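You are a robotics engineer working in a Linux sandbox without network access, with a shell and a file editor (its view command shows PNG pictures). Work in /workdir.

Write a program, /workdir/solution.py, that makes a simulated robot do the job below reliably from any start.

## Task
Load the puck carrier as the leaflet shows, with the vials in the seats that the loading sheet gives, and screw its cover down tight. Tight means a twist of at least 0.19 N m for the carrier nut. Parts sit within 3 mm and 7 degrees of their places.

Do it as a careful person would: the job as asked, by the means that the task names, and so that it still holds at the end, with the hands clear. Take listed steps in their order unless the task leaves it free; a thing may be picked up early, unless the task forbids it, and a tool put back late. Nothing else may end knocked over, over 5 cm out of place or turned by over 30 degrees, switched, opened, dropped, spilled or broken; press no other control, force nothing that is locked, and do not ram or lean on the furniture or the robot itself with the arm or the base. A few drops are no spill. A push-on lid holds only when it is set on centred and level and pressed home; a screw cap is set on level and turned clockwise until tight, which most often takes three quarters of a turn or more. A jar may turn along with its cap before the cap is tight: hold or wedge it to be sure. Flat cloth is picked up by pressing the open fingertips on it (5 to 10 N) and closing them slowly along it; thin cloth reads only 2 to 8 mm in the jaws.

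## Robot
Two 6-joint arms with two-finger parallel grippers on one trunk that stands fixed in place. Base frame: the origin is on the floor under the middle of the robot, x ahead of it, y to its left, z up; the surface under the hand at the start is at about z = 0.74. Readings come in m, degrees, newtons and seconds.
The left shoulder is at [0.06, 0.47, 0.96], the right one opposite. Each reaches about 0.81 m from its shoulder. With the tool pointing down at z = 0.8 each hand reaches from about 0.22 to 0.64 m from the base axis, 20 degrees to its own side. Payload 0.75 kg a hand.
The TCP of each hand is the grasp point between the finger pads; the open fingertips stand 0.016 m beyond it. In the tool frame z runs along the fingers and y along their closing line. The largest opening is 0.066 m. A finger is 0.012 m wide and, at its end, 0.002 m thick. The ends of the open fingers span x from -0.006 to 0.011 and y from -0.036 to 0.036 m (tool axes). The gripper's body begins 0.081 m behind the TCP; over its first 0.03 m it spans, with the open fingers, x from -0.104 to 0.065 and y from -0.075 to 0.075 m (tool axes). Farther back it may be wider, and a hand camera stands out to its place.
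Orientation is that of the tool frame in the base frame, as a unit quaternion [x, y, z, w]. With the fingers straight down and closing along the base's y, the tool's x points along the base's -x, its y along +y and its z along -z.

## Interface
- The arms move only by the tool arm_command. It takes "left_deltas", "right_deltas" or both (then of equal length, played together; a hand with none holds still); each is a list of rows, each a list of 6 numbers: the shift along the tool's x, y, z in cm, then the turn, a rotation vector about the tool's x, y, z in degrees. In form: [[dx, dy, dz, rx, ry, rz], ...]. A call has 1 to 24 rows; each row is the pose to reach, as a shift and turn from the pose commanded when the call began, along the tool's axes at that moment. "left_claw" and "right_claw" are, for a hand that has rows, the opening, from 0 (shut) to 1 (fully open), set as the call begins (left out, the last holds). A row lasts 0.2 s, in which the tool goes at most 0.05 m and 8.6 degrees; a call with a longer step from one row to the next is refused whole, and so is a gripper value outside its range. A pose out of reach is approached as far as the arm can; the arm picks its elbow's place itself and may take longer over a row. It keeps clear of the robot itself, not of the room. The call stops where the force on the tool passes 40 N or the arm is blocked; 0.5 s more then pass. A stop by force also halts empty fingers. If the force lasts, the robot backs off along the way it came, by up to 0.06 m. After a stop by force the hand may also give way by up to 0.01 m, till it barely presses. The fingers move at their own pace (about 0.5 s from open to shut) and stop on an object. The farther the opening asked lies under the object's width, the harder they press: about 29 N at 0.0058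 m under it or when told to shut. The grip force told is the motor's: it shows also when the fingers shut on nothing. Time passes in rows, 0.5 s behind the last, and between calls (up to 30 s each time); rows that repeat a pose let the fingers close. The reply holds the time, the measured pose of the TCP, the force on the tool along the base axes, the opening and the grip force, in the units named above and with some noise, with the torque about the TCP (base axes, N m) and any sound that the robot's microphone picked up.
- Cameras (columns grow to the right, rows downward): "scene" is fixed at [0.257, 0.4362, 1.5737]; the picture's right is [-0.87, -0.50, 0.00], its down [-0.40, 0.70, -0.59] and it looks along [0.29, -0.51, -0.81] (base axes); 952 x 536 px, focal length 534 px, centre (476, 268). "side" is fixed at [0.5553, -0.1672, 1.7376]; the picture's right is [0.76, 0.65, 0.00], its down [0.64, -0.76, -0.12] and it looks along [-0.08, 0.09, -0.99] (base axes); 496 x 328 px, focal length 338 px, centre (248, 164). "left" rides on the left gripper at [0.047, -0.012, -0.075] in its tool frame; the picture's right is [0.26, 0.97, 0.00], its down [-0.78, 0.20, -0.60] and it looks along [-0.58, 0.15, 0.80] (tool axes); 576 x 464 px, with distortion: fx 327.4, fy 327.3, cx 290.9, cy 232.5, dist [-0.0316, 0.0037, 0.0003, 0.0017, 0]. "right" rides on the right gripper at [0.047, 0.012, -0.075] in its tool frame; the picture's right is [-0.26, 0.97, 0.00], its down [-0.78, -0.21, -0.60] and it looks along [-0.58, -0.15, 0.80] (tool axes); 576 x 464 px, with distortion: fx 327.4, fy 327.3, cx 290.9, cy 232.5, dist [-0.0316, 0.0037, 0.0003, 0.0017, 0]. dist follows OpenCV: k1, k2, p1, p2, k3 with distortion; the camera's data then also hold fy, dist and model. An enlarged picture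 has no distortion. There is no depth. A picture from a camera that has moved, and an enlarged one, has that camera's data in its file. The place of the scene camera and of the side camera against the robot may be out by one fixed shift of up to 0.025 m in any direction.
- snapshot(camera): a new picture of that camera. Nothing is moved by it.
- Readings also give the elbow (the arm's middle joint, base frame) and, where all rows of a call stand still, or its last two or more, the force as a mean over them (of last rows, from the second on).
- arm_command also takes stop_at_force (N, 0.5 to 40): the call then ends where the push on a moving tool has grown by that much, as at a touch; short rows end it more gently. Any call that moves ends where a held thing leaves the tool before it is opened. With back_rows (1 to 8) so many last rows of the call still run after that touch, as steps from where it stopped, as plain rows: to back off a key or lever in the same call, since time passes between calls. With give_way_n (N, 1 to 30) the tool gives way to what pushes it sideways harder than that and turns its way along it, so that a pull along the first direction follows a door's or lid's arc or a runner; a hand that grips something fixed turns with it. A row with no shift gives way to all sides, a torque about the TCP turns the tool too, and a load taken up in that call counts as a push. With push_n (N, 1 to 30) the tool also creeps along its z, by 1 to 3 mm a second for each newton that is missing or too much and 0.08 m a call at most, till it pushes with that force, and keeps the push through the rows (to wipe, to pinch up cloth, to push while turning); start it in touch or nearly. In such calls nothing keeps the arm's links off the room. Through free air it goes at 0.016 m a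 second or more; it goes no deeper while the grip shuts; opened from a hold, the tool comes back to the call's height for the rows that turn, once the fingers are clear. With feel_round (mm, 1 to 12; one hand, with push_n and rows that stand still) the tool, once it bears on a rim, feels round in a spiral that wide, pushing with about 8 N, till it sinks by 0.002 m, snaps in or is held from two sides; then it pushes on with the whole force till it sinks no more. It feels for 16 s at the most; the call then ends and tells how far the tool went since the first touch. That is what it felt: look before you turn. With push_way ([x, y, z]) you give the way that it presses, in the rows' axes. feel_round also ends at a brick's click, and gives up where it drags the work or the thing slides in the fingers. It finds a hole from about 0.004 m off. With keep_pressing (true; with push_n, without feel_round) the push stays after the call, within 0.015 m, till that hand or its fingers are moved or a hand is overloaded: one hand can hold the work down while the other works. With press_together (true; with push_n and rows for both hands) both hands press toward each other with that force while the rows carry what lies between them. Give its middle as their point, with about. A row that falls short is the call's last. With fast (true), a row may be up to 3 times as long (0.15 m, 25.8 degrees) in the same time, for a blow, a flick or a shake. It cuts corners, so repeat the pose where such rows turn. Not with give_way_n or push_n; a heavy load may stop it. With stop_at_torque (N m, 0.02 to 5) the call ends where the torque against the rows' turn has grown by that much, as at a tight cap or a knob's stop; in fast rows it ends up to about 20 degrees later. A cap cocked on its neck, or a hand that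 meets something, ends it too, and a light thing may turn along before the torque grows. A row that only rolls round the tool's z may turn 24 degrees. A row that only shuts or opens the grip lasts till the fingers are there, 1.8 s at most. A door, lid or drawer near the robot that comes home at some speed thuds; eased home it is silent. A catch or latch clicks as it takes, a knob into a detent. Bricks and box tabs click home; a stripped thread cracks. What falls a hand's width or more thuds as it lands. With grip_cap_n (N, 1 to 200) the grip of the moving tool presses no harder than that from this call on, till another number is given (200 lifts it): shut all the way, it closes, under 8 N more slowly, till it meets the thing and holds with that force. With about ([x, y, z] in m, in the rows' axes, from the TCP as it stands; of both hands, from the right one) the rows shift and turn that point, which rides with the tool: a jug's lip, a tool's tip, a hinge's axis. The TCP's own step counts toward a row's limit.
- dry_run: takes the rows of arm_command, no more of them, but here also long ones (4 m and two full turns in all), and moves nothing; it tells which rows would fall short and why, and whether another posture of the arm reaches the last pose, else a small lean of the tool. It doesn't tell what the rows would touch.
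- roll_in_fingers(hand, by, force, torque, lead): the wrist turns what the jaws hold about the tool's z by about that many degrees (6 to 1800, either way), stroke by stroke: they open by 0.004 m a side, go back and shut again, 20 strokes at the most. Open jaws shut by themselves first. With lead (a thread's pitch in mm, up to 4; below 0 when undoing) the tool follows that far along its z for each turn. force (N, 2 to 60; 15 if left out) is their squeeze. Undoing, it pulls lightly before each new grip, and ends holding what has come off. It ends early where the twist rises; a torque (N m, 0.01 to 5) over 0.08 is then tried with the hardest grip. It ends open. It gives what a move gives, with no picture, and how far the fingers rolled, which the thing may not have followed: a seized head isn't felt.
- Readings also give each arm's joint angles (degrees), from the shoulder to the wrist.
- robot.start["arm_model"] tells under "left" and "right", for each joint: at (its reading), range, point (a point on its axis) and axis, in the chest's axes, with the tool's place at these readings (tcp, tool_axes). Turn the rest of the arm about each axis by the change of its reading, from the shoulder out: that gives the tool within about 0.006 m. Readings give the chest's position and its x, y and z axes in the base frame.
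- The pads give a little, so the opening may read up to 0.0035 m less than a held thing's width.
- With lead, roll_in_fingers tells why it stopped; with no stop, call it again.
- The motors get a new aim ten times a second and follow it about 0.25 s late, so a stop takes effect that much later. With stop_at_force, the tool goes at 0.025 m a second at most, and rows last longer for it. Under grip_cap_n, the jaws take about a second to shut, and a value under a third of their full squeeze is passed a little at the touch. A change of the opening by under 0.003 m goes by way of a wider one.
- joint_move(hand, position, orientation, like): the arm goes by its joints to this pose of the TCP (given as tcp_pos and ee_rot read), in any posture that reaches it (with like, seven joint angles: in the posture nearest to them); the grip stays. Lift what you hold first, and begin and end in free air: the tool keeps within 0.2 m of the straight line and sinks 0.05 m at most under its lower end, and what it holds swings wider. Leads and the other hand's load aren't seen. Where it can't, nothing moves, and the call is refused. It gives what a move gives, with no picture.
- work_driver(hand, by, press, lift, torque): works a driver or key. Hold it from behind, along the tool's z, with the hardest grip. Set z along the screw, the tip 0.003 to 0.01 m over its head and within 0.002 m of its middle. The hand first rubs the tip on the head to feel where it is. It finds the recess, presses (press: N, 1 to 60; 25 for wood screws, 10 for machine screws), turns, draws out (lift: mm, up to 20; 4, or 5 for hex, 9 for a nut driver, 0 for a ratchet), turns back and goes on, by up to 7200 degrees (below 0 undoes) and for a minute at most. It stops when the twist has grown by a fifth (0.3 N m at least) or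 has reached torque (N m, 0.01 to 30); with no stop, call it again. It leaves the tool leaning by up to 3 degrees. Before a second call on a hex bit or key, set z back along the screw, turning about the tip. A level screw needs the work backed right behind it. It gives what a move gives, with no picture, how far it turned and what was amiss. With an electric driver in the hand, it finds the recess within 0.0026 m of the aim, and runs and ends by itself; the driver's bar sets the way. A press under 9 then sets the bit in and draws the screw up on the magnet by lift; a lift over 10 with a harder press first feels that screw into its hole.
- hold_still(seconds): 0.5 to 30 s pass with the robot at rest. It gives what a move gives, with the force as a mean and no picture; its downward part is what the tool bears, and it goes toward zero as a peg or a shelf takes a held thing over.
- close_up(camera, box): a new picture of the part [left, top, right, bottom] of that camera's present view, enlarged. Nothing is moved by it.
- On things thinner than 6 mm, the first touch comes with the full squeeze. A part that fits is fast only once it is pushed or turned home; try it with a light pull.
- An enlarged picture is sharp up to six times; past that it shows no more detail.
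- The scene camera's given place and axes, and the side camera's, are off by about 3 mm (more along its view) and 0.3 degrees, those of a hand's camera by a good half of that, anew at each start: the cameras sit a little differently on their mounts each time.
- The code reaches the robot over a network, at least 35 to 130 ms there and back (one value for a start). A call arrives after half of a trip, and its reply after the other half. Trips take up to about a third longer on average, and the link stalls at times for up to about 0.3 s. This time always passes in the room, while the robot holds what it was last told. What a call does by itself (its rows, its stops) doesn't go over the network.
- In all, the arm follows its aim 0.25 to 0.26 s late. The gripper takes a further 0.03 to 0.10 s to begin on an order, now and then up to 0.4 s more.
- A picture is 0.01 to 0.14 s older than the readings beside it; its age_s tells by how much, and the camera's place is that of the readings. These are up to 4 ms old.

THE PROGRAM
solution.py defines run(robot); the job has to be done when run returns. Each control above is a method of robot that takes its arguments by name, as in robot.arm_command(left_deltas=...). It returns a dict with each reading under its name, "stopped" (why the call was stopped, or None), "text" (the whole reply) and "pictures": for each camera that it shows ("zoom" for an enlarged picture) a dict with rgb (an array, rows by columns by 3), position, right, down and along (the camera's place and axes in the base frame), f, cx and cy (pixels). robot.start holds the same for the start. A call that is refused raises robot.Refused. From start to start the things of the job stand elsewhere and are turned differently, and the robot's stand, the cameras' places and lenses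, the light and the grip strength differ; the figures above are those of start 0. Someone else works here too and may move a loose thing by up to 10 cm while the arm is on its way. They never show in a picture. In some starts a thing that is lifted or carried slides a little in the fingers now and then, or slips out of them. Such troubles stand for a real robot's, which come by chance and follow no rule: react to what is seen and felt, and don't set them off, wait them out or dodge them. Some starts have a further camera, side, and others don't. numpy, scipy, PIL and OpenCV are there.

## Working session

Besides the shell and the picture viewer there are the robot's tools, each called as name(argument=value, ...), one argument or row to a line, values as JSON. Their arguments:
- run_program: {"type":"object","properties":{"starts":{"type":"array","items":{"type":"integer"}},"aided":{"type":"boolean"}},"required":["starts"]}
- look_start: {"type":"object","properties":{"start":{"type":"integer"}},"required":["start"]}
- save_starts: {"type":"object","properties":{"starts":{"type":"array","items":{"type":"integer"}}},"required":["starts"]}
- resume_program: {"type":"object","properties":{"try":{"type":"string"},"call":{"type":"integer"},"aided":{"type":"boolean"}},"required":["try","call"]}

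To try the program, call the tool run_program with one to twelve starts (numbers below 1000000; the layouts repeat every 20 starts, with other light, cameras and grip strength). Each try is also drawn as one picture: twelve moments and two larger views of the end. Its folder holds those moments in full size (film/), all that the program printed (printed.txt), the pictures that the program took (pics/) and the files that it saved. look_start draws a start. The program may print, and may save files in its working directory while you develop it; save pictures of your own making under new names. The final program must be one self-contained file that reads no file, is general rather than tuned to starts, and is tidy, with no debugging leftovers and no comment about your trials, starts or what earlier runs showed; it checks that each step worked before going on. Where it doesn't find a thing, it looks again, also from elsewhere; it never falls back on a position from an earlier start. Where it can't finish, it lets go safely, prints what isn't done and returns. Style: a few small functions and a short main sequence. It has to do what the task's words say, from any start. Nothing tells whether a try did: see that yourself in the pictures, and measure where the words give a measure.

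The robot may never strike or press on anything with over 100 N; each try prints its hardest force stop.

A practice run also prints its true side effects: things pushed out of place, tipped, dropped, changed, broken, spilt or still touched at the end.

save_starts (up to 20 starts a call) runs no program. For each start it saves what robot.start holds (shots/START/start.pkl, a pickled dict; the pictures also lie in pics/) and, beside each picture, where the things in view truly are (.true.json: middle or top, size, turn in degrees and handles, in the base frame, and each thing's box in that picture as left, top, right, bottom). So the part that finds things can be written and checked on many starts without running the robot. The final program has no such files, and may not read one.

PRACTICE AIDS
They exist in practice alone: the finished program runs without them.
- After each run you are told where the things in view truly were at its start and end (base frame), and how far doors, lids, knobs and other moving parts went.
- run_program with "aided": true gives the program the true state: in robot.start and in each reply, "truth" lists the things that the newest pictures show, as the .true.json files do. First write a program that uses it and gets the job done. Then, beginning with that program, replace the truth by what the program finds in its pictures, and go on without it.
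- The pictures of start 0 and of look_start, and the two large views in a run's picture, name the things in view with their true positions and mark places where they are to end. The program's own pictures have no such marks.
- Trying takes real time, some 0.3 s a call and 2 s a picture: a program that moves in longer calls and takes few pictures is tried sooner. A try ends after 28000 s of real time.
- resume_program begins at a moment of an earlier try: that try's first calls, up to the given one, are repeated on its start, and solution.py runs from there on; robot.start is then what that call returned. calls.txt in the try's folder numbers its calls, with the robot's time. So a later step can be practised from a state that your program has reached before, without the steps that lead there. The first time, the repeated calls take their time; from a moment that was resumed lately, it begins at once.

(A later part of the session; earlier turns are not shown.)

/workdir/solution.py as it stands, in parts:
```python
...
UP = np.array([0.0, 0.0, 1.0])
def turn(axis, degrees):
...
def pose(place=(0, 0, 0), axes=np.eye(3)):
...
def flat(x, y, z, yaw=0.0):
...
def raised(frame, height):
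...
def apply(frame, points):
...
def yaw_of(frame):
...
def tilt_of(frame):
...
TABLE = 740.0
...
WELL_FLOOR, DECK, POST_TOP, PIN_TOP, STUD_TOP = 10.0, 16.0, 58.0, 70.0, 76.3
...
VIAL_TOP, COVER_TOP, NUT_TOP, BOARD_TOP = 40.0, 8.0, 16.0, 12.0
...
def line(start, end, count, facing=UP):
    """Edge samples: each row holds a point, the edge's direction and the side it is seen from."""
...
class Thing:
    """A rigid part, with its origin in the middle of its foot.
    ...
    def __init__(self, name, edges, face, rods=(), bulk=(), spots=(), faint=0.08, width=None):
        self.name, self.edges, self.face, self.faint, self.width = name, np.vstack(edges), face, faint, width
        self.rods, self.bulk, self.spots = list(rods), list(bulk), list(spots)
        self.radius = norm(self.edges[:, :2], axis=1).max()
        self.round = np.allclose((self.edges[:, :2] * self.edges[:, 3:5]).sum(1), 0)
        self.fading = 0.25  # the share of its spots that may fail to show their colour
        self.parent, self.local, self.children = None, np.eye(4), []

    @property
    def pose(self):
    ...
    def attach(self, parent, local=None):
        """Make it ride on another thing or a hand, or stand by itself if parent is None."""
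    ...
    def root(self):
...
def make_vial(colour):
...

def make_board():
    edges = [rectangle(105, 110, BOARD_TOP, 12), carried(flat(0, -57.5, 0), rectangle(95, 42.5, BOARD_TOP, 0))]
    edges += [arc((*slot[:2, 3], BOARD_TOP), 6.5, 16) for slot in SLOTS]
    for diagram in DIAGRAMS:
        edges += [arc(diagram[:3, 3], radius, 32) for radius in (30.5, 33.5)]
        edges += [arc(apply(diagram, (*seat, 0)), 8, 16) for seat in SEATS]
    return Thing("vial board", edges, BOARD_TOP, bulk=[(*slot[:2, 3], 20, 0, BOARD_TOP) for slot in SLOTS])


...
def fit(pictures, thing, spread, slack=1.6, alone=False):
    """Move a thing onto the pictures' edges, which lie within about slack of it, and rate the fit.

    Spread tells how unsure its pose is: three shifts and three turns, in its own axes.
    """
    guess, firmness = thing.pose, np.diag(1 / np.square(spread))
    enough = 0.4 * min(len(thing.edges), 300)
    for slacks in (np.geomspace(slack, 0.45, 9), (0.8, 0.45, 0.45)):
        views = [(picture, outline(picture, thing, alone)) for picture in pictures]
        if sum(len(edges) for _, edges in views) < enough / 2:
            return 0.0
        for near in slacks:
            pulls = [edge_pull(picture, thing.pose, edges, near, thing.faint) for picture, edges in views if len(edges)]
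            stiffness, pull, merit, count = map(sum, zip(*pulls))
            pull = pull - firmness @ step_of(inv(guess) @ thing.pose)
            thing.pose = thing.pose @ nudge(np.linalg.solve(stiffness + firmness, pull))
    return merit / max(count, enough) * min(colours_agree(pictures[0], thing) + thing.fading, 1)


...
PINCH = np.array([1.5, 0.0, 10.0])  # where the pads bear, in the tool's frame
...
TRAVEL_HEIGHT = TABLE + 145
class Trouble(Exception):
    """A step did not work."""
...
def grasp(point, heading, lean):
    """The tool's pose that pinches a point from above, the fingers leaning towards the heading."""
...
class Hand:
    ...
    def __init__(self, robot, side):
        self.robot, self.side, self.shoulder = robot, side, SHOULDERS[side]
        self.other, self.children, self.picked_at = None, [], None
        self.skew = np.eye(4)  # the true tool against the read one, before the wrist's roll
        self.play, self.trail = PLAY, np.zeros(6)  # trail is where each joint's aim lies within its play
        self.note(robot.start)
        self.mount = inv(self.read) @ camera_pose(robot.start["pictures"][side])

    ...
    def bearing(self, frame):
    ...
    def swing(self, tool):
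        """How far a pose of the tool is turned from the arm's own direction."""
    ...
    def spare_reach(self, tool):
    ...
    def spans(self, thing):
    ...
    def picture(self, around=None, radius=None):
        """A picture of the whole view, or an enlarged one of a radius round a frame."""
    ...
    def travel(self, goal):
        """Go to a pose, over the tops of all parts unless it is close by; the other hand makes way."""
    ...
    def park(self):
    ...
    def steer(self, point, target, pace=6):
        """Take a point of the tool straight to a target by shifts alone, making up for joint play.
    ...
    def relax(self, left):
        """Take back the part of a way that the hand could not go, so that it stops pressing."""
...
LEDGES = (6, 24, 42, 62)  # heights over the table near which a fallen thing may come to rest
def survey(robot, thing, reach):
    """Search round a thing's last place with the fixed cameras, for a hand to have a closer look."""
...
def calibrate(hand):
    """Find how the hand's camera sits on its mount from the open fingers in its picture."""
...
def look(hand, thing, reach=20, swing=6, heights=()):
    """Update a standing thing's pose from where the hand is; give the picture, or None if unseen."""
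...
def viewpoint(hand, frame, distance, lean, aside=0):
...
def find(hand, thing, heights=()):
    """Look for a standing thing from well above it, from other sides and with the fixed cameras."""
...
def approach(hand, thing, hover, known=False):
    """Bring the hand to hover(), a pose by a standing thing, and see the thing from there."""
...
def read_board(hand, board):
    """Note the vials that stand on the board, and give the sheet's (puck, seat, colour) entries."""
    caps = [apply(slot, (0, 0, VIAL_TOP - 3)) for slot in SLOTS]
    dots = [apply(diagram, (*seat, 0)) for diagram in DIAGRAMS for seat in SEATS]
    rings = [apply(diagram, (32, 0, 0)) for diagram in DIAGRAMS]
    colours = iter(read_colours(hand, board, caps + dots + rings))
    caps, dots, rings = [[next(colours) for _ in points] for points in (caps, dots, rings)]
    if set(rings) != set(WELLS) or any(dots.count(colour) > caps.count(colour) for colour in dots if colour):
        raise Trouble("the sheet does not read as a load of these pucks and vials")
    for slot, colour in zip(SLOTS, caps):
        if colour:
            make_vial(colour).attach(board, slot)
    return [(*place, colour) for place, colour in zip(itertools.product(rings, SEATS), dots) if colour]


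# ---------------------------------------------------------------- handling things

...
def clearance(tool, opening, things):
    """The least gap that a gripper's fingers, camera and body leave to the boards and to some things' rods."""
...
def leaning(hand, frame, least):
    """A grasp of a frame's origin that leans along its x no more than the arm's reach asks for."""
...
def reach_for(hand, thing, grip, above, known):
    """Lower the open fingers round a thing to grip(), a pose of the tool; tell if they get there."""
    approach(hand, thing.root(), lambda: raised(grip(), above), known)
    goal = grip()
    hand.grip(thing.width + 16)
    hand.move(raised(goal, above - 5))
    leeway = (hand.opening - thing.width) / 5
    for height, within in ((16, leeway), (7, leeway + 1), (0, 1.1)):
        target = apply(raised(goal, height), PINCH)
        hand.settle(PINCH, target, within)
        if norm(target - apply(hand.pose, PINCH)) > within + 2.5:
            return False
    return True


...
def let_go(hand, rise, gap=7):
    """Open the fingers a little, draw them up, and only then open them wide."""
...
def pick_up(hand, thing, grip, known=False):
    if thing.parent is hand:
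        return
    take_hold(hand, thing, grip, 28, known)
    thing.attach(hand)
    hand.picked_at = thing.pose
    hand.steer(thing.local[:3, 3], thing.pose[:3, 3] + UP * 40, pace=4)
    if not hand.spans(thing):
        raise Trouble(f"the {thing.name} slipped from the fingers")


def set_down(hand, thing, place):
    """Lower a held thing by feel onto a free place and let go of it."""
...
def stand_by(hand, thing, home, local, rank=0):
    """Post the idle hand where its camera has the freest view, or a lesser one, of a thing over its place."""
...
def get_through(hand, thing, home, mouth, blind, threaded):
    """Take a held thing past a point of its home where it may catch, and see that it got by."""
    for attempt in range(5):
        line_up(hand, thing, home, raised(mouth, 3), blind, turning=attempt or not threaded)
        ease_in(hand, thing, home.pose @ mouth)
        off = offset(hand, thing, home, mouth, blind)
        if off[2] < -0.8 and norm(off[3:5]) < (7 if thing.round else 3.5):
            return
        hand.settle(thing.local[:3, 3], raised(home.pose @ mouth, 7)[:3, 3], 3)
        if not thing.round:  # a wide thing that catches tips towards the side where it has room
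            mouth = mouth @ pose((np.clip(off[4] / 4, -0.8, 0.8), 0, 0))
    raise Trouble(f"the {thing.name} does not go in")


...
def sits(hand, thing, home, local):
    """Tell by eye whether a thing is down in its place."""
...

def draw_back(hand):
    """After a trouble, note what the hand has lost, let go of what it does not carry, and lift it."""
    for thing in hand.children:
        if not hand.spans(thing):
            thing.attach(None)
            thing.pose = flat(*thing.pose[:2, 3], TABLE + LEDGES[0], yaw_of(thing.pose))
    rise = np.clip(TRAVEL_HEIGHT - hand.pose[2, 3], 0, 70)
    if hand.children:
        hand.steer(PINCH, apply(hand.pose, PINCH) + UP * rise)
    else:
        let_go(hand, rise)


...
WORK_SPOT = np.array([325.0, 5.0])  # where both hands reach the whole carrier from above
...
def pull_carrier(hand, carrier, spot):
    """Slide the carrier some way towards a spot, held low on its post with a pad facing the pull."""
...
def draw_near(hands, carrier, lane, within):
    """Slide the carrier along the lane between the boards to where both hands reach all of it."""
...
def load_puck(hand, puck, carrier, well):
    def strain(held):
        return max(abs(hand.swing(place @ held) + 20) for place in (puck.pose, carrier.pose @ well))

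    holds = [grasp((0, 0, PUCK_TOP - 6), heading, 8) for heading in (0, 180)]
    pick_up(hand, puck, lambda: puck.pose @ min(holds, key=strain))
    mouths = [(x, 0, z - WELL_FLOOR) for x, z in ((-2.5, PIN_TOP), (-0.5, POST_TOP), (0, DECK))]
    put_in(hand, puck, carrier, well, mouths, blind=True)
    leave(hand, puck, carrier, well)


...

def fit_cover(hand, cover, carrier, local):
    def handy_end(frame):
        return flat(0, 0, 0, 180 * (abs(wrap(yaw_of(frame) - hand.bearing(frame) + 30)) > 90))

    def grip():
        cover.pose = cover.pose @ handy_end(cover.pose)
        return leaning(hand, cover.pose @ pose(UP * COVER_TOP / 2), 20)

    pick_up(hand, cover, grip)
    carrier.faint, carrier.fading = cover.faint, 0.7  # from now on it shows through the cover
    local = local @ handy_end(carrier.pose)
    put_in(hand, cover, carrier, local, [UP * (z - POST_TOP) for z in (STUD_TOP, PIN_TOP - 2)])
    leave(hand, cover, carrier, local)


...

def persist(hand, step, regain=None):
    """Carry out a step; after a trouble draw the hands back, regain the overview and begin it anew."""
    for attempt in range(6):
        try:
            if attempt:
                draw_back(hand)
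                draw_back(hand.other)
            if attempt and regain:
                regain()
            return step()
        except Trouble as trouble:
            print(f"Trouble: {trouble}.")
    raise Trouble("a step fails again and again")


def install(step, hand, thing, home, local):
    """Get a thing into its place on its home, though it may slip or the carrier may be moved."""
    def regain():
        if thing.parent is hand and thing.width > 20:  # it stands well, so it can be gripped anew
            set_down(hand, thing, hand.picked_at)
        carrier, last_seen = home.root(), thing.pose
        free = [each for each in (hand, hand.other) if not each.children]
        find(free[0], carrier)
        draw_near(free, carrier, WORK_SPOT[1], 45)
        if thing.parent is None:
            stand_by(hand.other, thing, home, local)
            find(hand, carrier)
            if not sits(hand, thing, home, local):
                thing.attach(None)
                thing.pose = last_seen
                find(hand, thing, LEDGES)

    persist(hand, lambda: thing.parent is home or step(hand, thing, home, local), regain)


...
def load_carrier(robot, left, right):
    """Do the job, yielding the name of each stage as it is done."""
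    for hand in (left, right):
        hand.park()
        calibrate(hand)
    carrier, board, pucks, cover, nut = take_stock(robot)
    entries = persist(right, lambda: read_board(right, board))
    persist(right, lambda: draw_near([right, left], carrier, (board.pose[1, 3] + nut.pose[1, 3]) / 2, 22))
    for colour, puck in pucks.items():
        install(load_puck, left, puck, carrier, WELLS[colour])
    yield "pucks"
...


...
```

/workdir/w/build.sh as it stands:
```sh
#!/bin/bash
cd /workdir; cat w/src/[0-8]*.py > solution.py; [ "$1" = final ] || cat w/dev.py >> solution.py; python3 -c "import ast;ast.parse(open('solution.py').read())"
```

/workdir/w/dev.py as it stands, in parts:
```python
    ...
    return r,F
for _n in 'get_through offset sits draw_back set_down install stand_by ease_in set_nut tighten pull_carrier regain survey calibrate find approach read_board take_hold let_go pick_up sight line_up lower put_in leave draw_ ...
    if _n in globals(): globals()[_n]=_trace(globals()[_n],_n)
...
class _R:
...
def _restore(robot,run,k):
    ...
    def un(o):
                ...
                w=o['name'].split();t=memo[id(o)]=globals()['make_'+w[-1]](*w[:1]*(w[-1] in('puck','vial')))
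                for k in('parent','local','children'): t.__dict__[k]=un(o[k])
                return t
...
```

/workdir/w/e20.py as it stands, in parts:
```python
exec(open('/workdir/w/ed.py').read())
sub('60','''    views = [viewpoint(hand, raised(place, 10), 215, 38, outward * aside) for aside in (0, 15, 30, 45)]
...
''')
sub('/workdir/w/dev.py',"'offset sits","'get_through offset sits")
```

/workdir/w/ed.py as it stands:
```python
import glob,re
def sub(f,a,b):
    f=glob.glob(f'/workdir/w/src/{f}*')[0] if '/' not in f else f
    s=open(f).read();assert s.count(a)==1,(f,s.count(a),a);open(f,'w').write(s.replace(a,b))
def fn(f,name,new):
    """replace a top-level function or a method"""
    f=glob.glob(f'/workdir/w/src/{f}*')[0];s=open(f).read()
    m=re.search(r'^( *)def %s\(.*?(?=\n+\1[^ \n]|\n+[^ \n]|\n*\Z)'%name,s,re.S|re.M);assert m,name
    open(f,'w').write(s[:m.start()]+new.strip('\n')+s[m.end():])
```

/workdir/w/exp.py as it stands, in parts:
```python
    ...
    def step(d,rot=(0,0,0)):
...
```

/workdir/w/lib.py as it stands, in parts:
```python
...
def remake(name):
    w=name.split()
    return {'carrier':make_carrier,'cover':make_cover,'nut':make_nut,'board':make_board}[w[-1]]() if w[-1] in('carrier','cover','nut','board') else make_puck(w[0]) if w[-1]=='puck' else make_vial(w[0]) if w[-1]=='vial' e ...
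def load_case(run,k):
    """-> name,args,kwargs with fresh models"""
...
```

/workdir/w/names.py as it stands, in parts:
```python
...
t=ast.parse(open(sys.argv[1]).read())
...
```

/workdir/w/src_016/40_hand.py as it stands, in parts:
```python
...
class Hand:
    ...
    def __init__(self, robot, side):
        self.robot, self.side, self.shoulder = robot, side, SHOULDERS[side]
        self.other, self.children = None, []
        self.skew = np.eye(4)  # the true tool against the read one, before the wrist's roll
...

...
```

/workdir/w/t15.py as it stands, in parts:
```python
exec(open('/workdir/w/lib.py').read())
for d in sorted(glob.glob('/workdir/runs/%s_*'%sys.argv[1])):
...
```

```bash
cd /workdir && cp -r w/src w/src_020 && cat > w/e21.py <<'E'
exec(open('/workdir/w/ed.py').read())
# far carrier
sub('60','''    approach(hand, thing.root(), lambda: raised(grip(), above), known)
    goal = grip()
''','''    def hover():  # the camera of a hand that leans far sees the thing only from farther back
        tool = raised(grip(), above)
        return pose(tool[:3, 2] * (5, 5, 0) * min(tilt_of(tool) - 140, 0)) @ tool

    approach(hand, thing.root(), hover, known)
    goal = grip()
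''')
fn('70','draw_near','''def draw_near(hand, carrier, lane, within):
    """Slide the carrier, hand over hand, along the lane between the boards to the work spot."""
    for _ in range(8):
        if norm(WORK_SPOT - carrier.pose[:2, 3]) < within:
            return
        if carrier.pose[0, 3] > 500:
            hand = min(hand, hand.other, key=lambda each: norm(each.shoulder - carrier.pose[:3, 3]))
        hand.other.park()
        pull_carrier(hand, carrier, np.array([WORK_SPOT[0] + 50, lane]) if carrier.pose[0, 3] > 450 else WORK_SPOT)
        hand = hand.other
    raise Trouble("the carrier does not come within reach")
''')
sub('80','draw_near([right, left], carrier','draw_near(right, carrier')
sub('60','(7 if thing.round else 3.5):\n            return\n','(7 if thing.round else 2.6):\n            return\n')
sub('70','(0, DECK))]','(0.3, DECK))]')
# things
sub('20','''        self.parent, self.local, self.children = None, np.eye(4), []
''','''        self.twins = []  # other things that it could be taken for
        self.depot = None  # where it can be set down
        self.parent, self.local, self.children = None, np.eye(4), []
''')
sub('20','''def make_board():''','''def make_lying(vial):
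    """A level frame that carries a vial on its side, with the cap at the origin and the foot along x.

    Its own edges lie just inside the vial and serve only for the rough search.
    """
    edges = [line((-7, y, 6), (31, y, 6), 24) for y in (-5.4, 5.4)]
    edges += [line((x, -5, 6), (x, 5, 6), 8) for x in (-6.9, 8.9, 30.9)]
    spots = [((x, 0, 12.2), colour) for x in (-4, 0, 4) for _, colour in vial.spots]
    lying = Thing(f"fallen {vial.name}", edges, 6, spots=spots, width=vial.width)
    lying.pose, lying.twins, lying.depot = flat(*vial.pose[:2, 3], TABLE + BOARD_TOP), vial.twins, vial.depot
    vial.attach(lying, pose((vial.face, 0, 6), turn("y", -90)))
    return lying


def make_board():''')
sub('30','''    return merit / max(count, enough) *''','''    if any(norm((raised(thing.pose, thing.face) - raised(twin.pose, twin.face))[:3, 3]) < 15 for twin in thing.twins):
        return 0.0
    return merit / max(count, enough) *''')
sub('40','self.other, self.children, self.picked_at = None, [], None','self.other, self.children = None, []')
sub('50','''            make_vial(colour).attach(board, slot)
''','''            make_vial(colour).attach(board, slot)
    for vial in board.children:
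        vial.twins = [other for other in board.children if other is not vial]
        vial.depot = board.pose @ flat(0, -50, BOARD_TOP, 180)
''')
sub('60','''    hand.picked_at = thing.pose
''','''    if thing.depot is None:
        thing.depot = thing.pose
''')
fn('60','set_down','''def set_down(hand, thing):
    """Lower a held thing by feel onto its depot and let go of it."""
    foot = thing.local[:3, 3]
    hand.travel(raised(thing.depot, 25) @ inv(thing.local))
    for _ in range(12):
        left = hand.steer(foot, np.r_[thing.depot[:2, 3], thing.pose[2, 3] - 4])
        if left[2] < -2 and hand.force > 5:
            break
    hand.relax(left)
    thing.attach(None)
    thing.pose = thing.depot
    let_go(hand, 45, gap=16)
''')
sub('70','''def fit_cover(''','''def stand_up(hand, vial, carrier):
    """Find a vial that has fallen over, lay it out on its depot and tip it upright there."""
    def merit(tool):
        return (min(clearance(tool, 28, [carrier, *vial.twins]), 4) + min(hand.spare_reach(tool) - 5, 0)
                - abs(hand.swing(tool)) / 40 + tilt_of(tool) / 10)

    def grip():
        return max((lying.pose @ grasp((x, 0, 7 + abs(lean) / 15), heading, lean) for x in (12, -2, 26)
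                    for heading in (0, 180) for lean in range(-24, 41, 8)), key=merit)

    lying = make_lying(vial)
    find(hand, lying, LEDGES[:2])
    pick_up(hand, lying, grip, known=True)
    set_down(hand, lying)
    pick_up(hand, lying, lambda: lying.pose @ grasp((1, 0, 9.5), 0, 45))
    vial.attach(hand)
    lying.attach(None)
    set_down(hand, vial)


def fit_cover(''')
fn('80','persist','''def persist(hand, step, regain=None):
    """Carry out a step; after a trouble draw the hands back, regain the overview and begin it anew."""
    for attempt in range(8):
        try:
            if attempt:
                draw_back(hand, unload=attempt > 1)
                draw_back(hand.other)
            if attempt and regain:
                regain()
            return step()
        except Trouble as trouble:
            print(f"Trouble: {trouble}.")
    raise Trouble("a step fails again and again")


def retrieve(hand, thing, carrier):
    """Find a thing that is no longer where it was, and stand it up if it is a vial that fell over."""
    if not thing.twins:
        return find(hand, thing, LEDGES)
    for aside in (0, 25):
        hand.travel(viewpoint(hand, raised(thing.pose, thing.face), 100, 5, aside))
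        if look(hand, thing, 15, 0, LEDGES[:2]) or look(hand, thing, 110, 0, LEDGES[:1]):
            return
    stand_up(hand, thing, carrier)
''')
fn('80','install','''def install(step, hand, thing, home, local):
    """Get a thing into its place on its home, though it may slip or things may be moved."""
    def regain():
        carrier, last_seen = home.root(), flat(*thing.pose[:3, 3], yaw_of(thing.pose))
        if hand.children:
            return find(hand.other, carrier)
        arrived = norm((last_seen - home.pose @ local)[:2, 3]) < 30
        find(hand, carrier)
        draw_near(hand, carrier, WORK_SPOT[1], 45)
        if arrived:
            stand_by(hand.other, thing, home, local)
            find(hand, carrier)
        if not (arrived and sits(hand, thing, home, local)):
            thing.attach(None)
            thing.pose = last_seen
            retrieve(hand, thing, carrier)

    persist(hand, lambda: thing.parent is home or step(hand, thing, home, local), regain)
''')
fn('60','draw_back','''def draw_back(hand, unload=False):
    """After a trouble, note what the hand has lost, let go of what it does not carry, and lift it."""
    for thing in hand.children:
        if not hand.spans(thing):
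            thing.attach(None)
            thing.pose = flat(*thing.pose[:2, 3], TABLE + LEDGES[0], yaw_of(thing.pose))
    rise = np.clip(TRAVEL_HEIGHT - hand.pose[2, 3], 0, 70)
    if not hand.children:
        return let_go(hand, rise)
    hand.steer(PINCH, apply(hand.pose, PINCH) + UP * rise)
    if unload:
        set_down(hand, hand.children[0])
''')
sub('80','''            draw_back(hand)
            for thing in hand.children:
                set_down(hand, thing, hand.picked_at)
''','''            draw_back(hand, unload=True)
''')
sub('/workdir/w/dev.py',"'get_through offset","'retrieve get_through offset")
sub('/workdir/w/dev.py',"for k in('parent','local','children'): t.__dict__[k]=un(o[k])","for k in('parent','local','children','twins','depot'): t.__dict__[k]=un(o[k])")
sub('/workdir/w/lib.py',"k in('parent','local','children')","k in('parent','local','children','twins')")
sub('/workdir/w/lib.py',"    w=name.split()\n","    w=name.split()\n    if w[0]=='fallen': return make_lying(make_vial(w[1]))\n")
E
python3 w/e21.py && cat > w/x_drop.py <<'E'
def load_carrier(robot,left,right):
    for hand in (left, right):
        hand.park()
    calibrate(right)
    board=make_board();board.pose=flat(520,-280,TABLE);survey(robot,board,100)
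    read_board(right,board)
    for vial in list(board.children):
        def grip():
            vial.pose = flat(*vial.pose[:3, 3], right.bearing(vial.pose))
            return leaning(right, vial.pose @ pose(UP * (VIAL_TOP - 7)), 20)
        pick_up(right,vial,grip,known=True)
        right.grip(20);vial.attach(None);let_go(right,45)
    right.park();right.travel(viewpoint(right,board.pose,220,0));right.picture()
    yield 'pucks'
E
w/build.sh && python3 w/names.py solution.py; cat w/x_drop.py >> solution.py
```

```text
undefined set()
unused {'kw', '_restore', '_', '__getattr__'}
```

run_program(
  starts=[1,2],
  aided=true,
)

```text
start 1: the program ran to its end; ended at 210 s after 164 calls; force stops 0; side effects: none; picture: runs/021_start1/film.png
truly, at the start (base frame, m): puck carrier middle [0.538, -0.048, 0.779], turned -91.0 degrees; orange vial puck middle [0.475, 0.179, 0.763], turned 92.0 degrees; teal vial puck middle [0.459, 0.298, 0.763], turned -76.0 degrees; red sample vial middle [0.596, -0.269, 0.763], turned 91.0 degrees; yellow sample vial middle [0.545, -0.194, 0.763], turned 91.0 degrees; blue sample vial middle [0.548, -0.346, 0.763], turned 91.0 degrees; green sample vial middle [0.595, -0.193, 0.763], turned 91.0 degrees; black sample vial middle [0.546, -0.27, 0.763], turned 91.0 degrees; green sample vial middle [0.547, -0.308, 0.763], turned 91.0 degrees; blue sample vial middle [0.598, -0.345, 0.763], turned 91.0 degrees; red sample vial middle [0.546, -0.232, 0.763], turned 91.0 degrees; yellow sample vial middle [0.597, -0.307, 0.763], turned 91.0 degrees; carrier cover middle [0.594, 0.255, 0.763], turned -82.0 degrees; carrier nut middle [0.521, 0.246, 0.76], turned 98.0 degrees; vial board middle [0.511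, -0.271, 0.746], turned -89.0 degrees; puck board middle [0.526, 0.246, 0.75], turned -82.0 degrees
truly, at the end (base frame, m): puck carrier middle [0.538, -0.048, 0.779], turned -91.0 degrees; orange vial puck middle [0.475, 0.179, 0.763], turned 92.0 degrees; teal vial puck middle [0.459, 0.298, 0.763], turned -76.0 degrees; red sample vial middle [0.596, -0.27, 0.763], turned 90.0 degrees; yellow sample vial middle [0.545, -0.195, 0.763], turned 108.0 degrees; blue sample vial middle [0.548, -0.347, 0.763], turned 91.0 degrees; green sample vial middle [0.595, -0.194, 0.763], turned 92.0 degrees; black sample vial middle [0.541, -0.277, 0.765], turned 89.0 degrees; green sample vial middle [0.548, -0.308, 0.763], turned 102.0 degrees; blue sample vial middle [0.597, -0.346, 0.763], turned 90.0 degrees; red sample vial middle [0.545, -0.233, 0.763], turned 95.0 degrees; yellow sample vial middle [0.597, -0.307, 0.763], turned 82.0 degrees; carrier cover middle [0.594, 0.255, 0.763], turned -82.0 degrees; carrier nut middle [0.521, 0.246, 0.76], turned 98.0 degrees; vial board middle [0.511, -0.271, 0.746], turned -89.0 degrees; puck board middle [0.526, 0.246, 0.75], turned -82.0 degrees
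The carrier is loaded and its nut is tight.

start 2: the program ran to its end; ended at 200 s after 165 calls; force stops 0; side effects: none; picture: runs/021_start2/film.png
truly, at the start (base frame, m): puck carrier middle [0.534, -0.035, 0.779], turned -110.0 degrees; orange vial puck middle [0.486, 0.158, 0.763], turned 99.0 degrees; teal vial puck middle [0.455, 0.274, 0.763], turned -69.0 degrees; red sample vial middle [0.635, -0.286, 0.763], turned 87.0 degrees; yellow sample vial middle [0.589, -0.208, 0.763], turned 87.0 degrees; blue sample vial middle [0.581, -0.36, 0.763], turned 87.0 degrees; green sample vial middle [0.639, -0.211, 0.763], turned 87.0 degrees; black sample vial middle [0.585, -0.284, 0.763], turned 87.0 degrees; green sample vial middle [0.583, -0.322, 0.763], turned 87.0 degrees; blue sample vial middle [0.631, -0.362, 0.763], turned 87.0 degrees; red sample vial middle [0.587, -0.246, 0.763], turned 87.0 degrees; yellow sample vial middle [0.633, -0.324, 0.763], turned 87.0 degrees; carrier cover middle [0.595, 0.249, 0.763], turned -75.0 degrees; carrier nut middle [0.524, 0.23, 0.76], turned 105.0 degrees; vial board middle [0.55, -0.282, 0.746], turned -93.0 degrees; purple sample vial middle [0.637, -0.248, 0.763], turned 87.0 degrees
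truly, at the end (base frame, m): puck carrier middle [0.534, -0.035, 0.779], turned -110.0 degrees; orange vial puck middle [0.486, 0.158, 0.763], turned 99.0 degrees; teal vial puck middle [0.455, 0.274, 0.763], turned -69.0 degrees; red sample vial middle [0.634, -0.287, 0.763], turned 84.0 degrees; yellow sample vial middle [0.589, -0.209, 0.763], turned 86.0 degrees; blue sample vial middle [0.583, -0.361, 0.763], turned 83.0 degrees; green sample vial middle [0.639, -0.211, 0.763], turned 86.0 degrees; black sample vial middle [0.584, -0.284, 0.763], turned 85.0 degrees; green sample vial middle [0.583, -0.32, 0.763], turned 82.0 degrees; blue sample vial middle [0.631, -0.363, 0.763], turned 86.0 degrees; red sample vial middle [0.583, -0.237, 0.764], turned 80.0 degrees; yellow sample vial middle [0.632, -0.324, 0.763], turned 82.0 degrees; carrier cover middle [0.595, 0.249, 0.763], turned -75.0 degrees; carrier nut middle [0.524, 0.23, 0.76], turned 105.0 degrees; puck board middle [0.529, 0.231, 0.75], turned -75.0 degrees; vial board middle [0.549, -0.282, 0.746], turned -93.0 degrees
The carrier is loaded and its nut is tight.
```

```bash
cd /workdir && ls w w/src runs | head -150 && wc -l w/src/*
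```

```text
runs:
002_start0
003_start0
004_start1
004_start2
004_start3
005_start0
005_start1
005_start3
006_start1
006_start4
006_start5
007_start0
007_start4
008_start4
009_start4
009_start5
010_start0
010_start1
011_start0
011_start1
012_start1
012_start2
012_start3
012_start4
013_start0
013_start1
014_start2
015_start2
016_start10
016_start11
016_start12
016_start13
016_start6
016_start7
016_start8
016_start9
017_start10
017_start12
017_start14
017_start15
017_start16
017_start17
017_start18
017_start19
017_start20
017_start21
017_start22
017_start7
018_start10
018_start12
018_start16
018_start19
018_start20
018_start21
018_start23
018_start7
019_start10
019_start16
019_start21
019_start24
019_start25
019_start26
019_start28
019_start29
020_start12
020_start16
020_start19
020_start26
020_start28
020_start7
021_start1
021_start2

w:
a.png
b.png
ba.py
base.py
build.sh
cal.pkl
cal.py
cal.txt
dev.py
e19.py
e20.py
e21.py
ed.py
exp.py
fing.py
gold_011_start0.pkl
gold_011_start1.pkl
gold_012_start1.pkl
gold_012_start2.pkl
gold_012_start3.pkl
gold_012_start4.pkl
gt.py
jt.py
kin.py
lg.sh
lib.py
m0.png
m18.png
m9.png
mo.py
mont.py
names.py
o1
o1.txt
o2.txt
plot.py
rect.py
sm.py
src
src_012
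src_016
src_017
src_018
src_019
src_020
t1.py
t10.py
t11.py
t12.py
t13.py
t14.py
t15.py
t16.py
t2.py
t3.py
t4.py
t5.py
t6.py
t7.py
t8.py
t9.py
tq.py
tr.py
v0.py
x_drop.py
x_pucks.py

w/src:
00_head.py
10_geometry.py
20_things.py
30_vision.py
40_hand.py
50_finding.py
60_handling.py
   15 w/src/00_head.py
   50 w/src/10_geometry.py
  175 w/src/20_things.py
  258 w/src/30_vision.py
  209 w/src/40_hand.py
  124 w/src/50_finding.py
  233 w/src/60_handling.py
  163 w/src/70_job.py
  100 w/src/80_run.py
 1327 total
```

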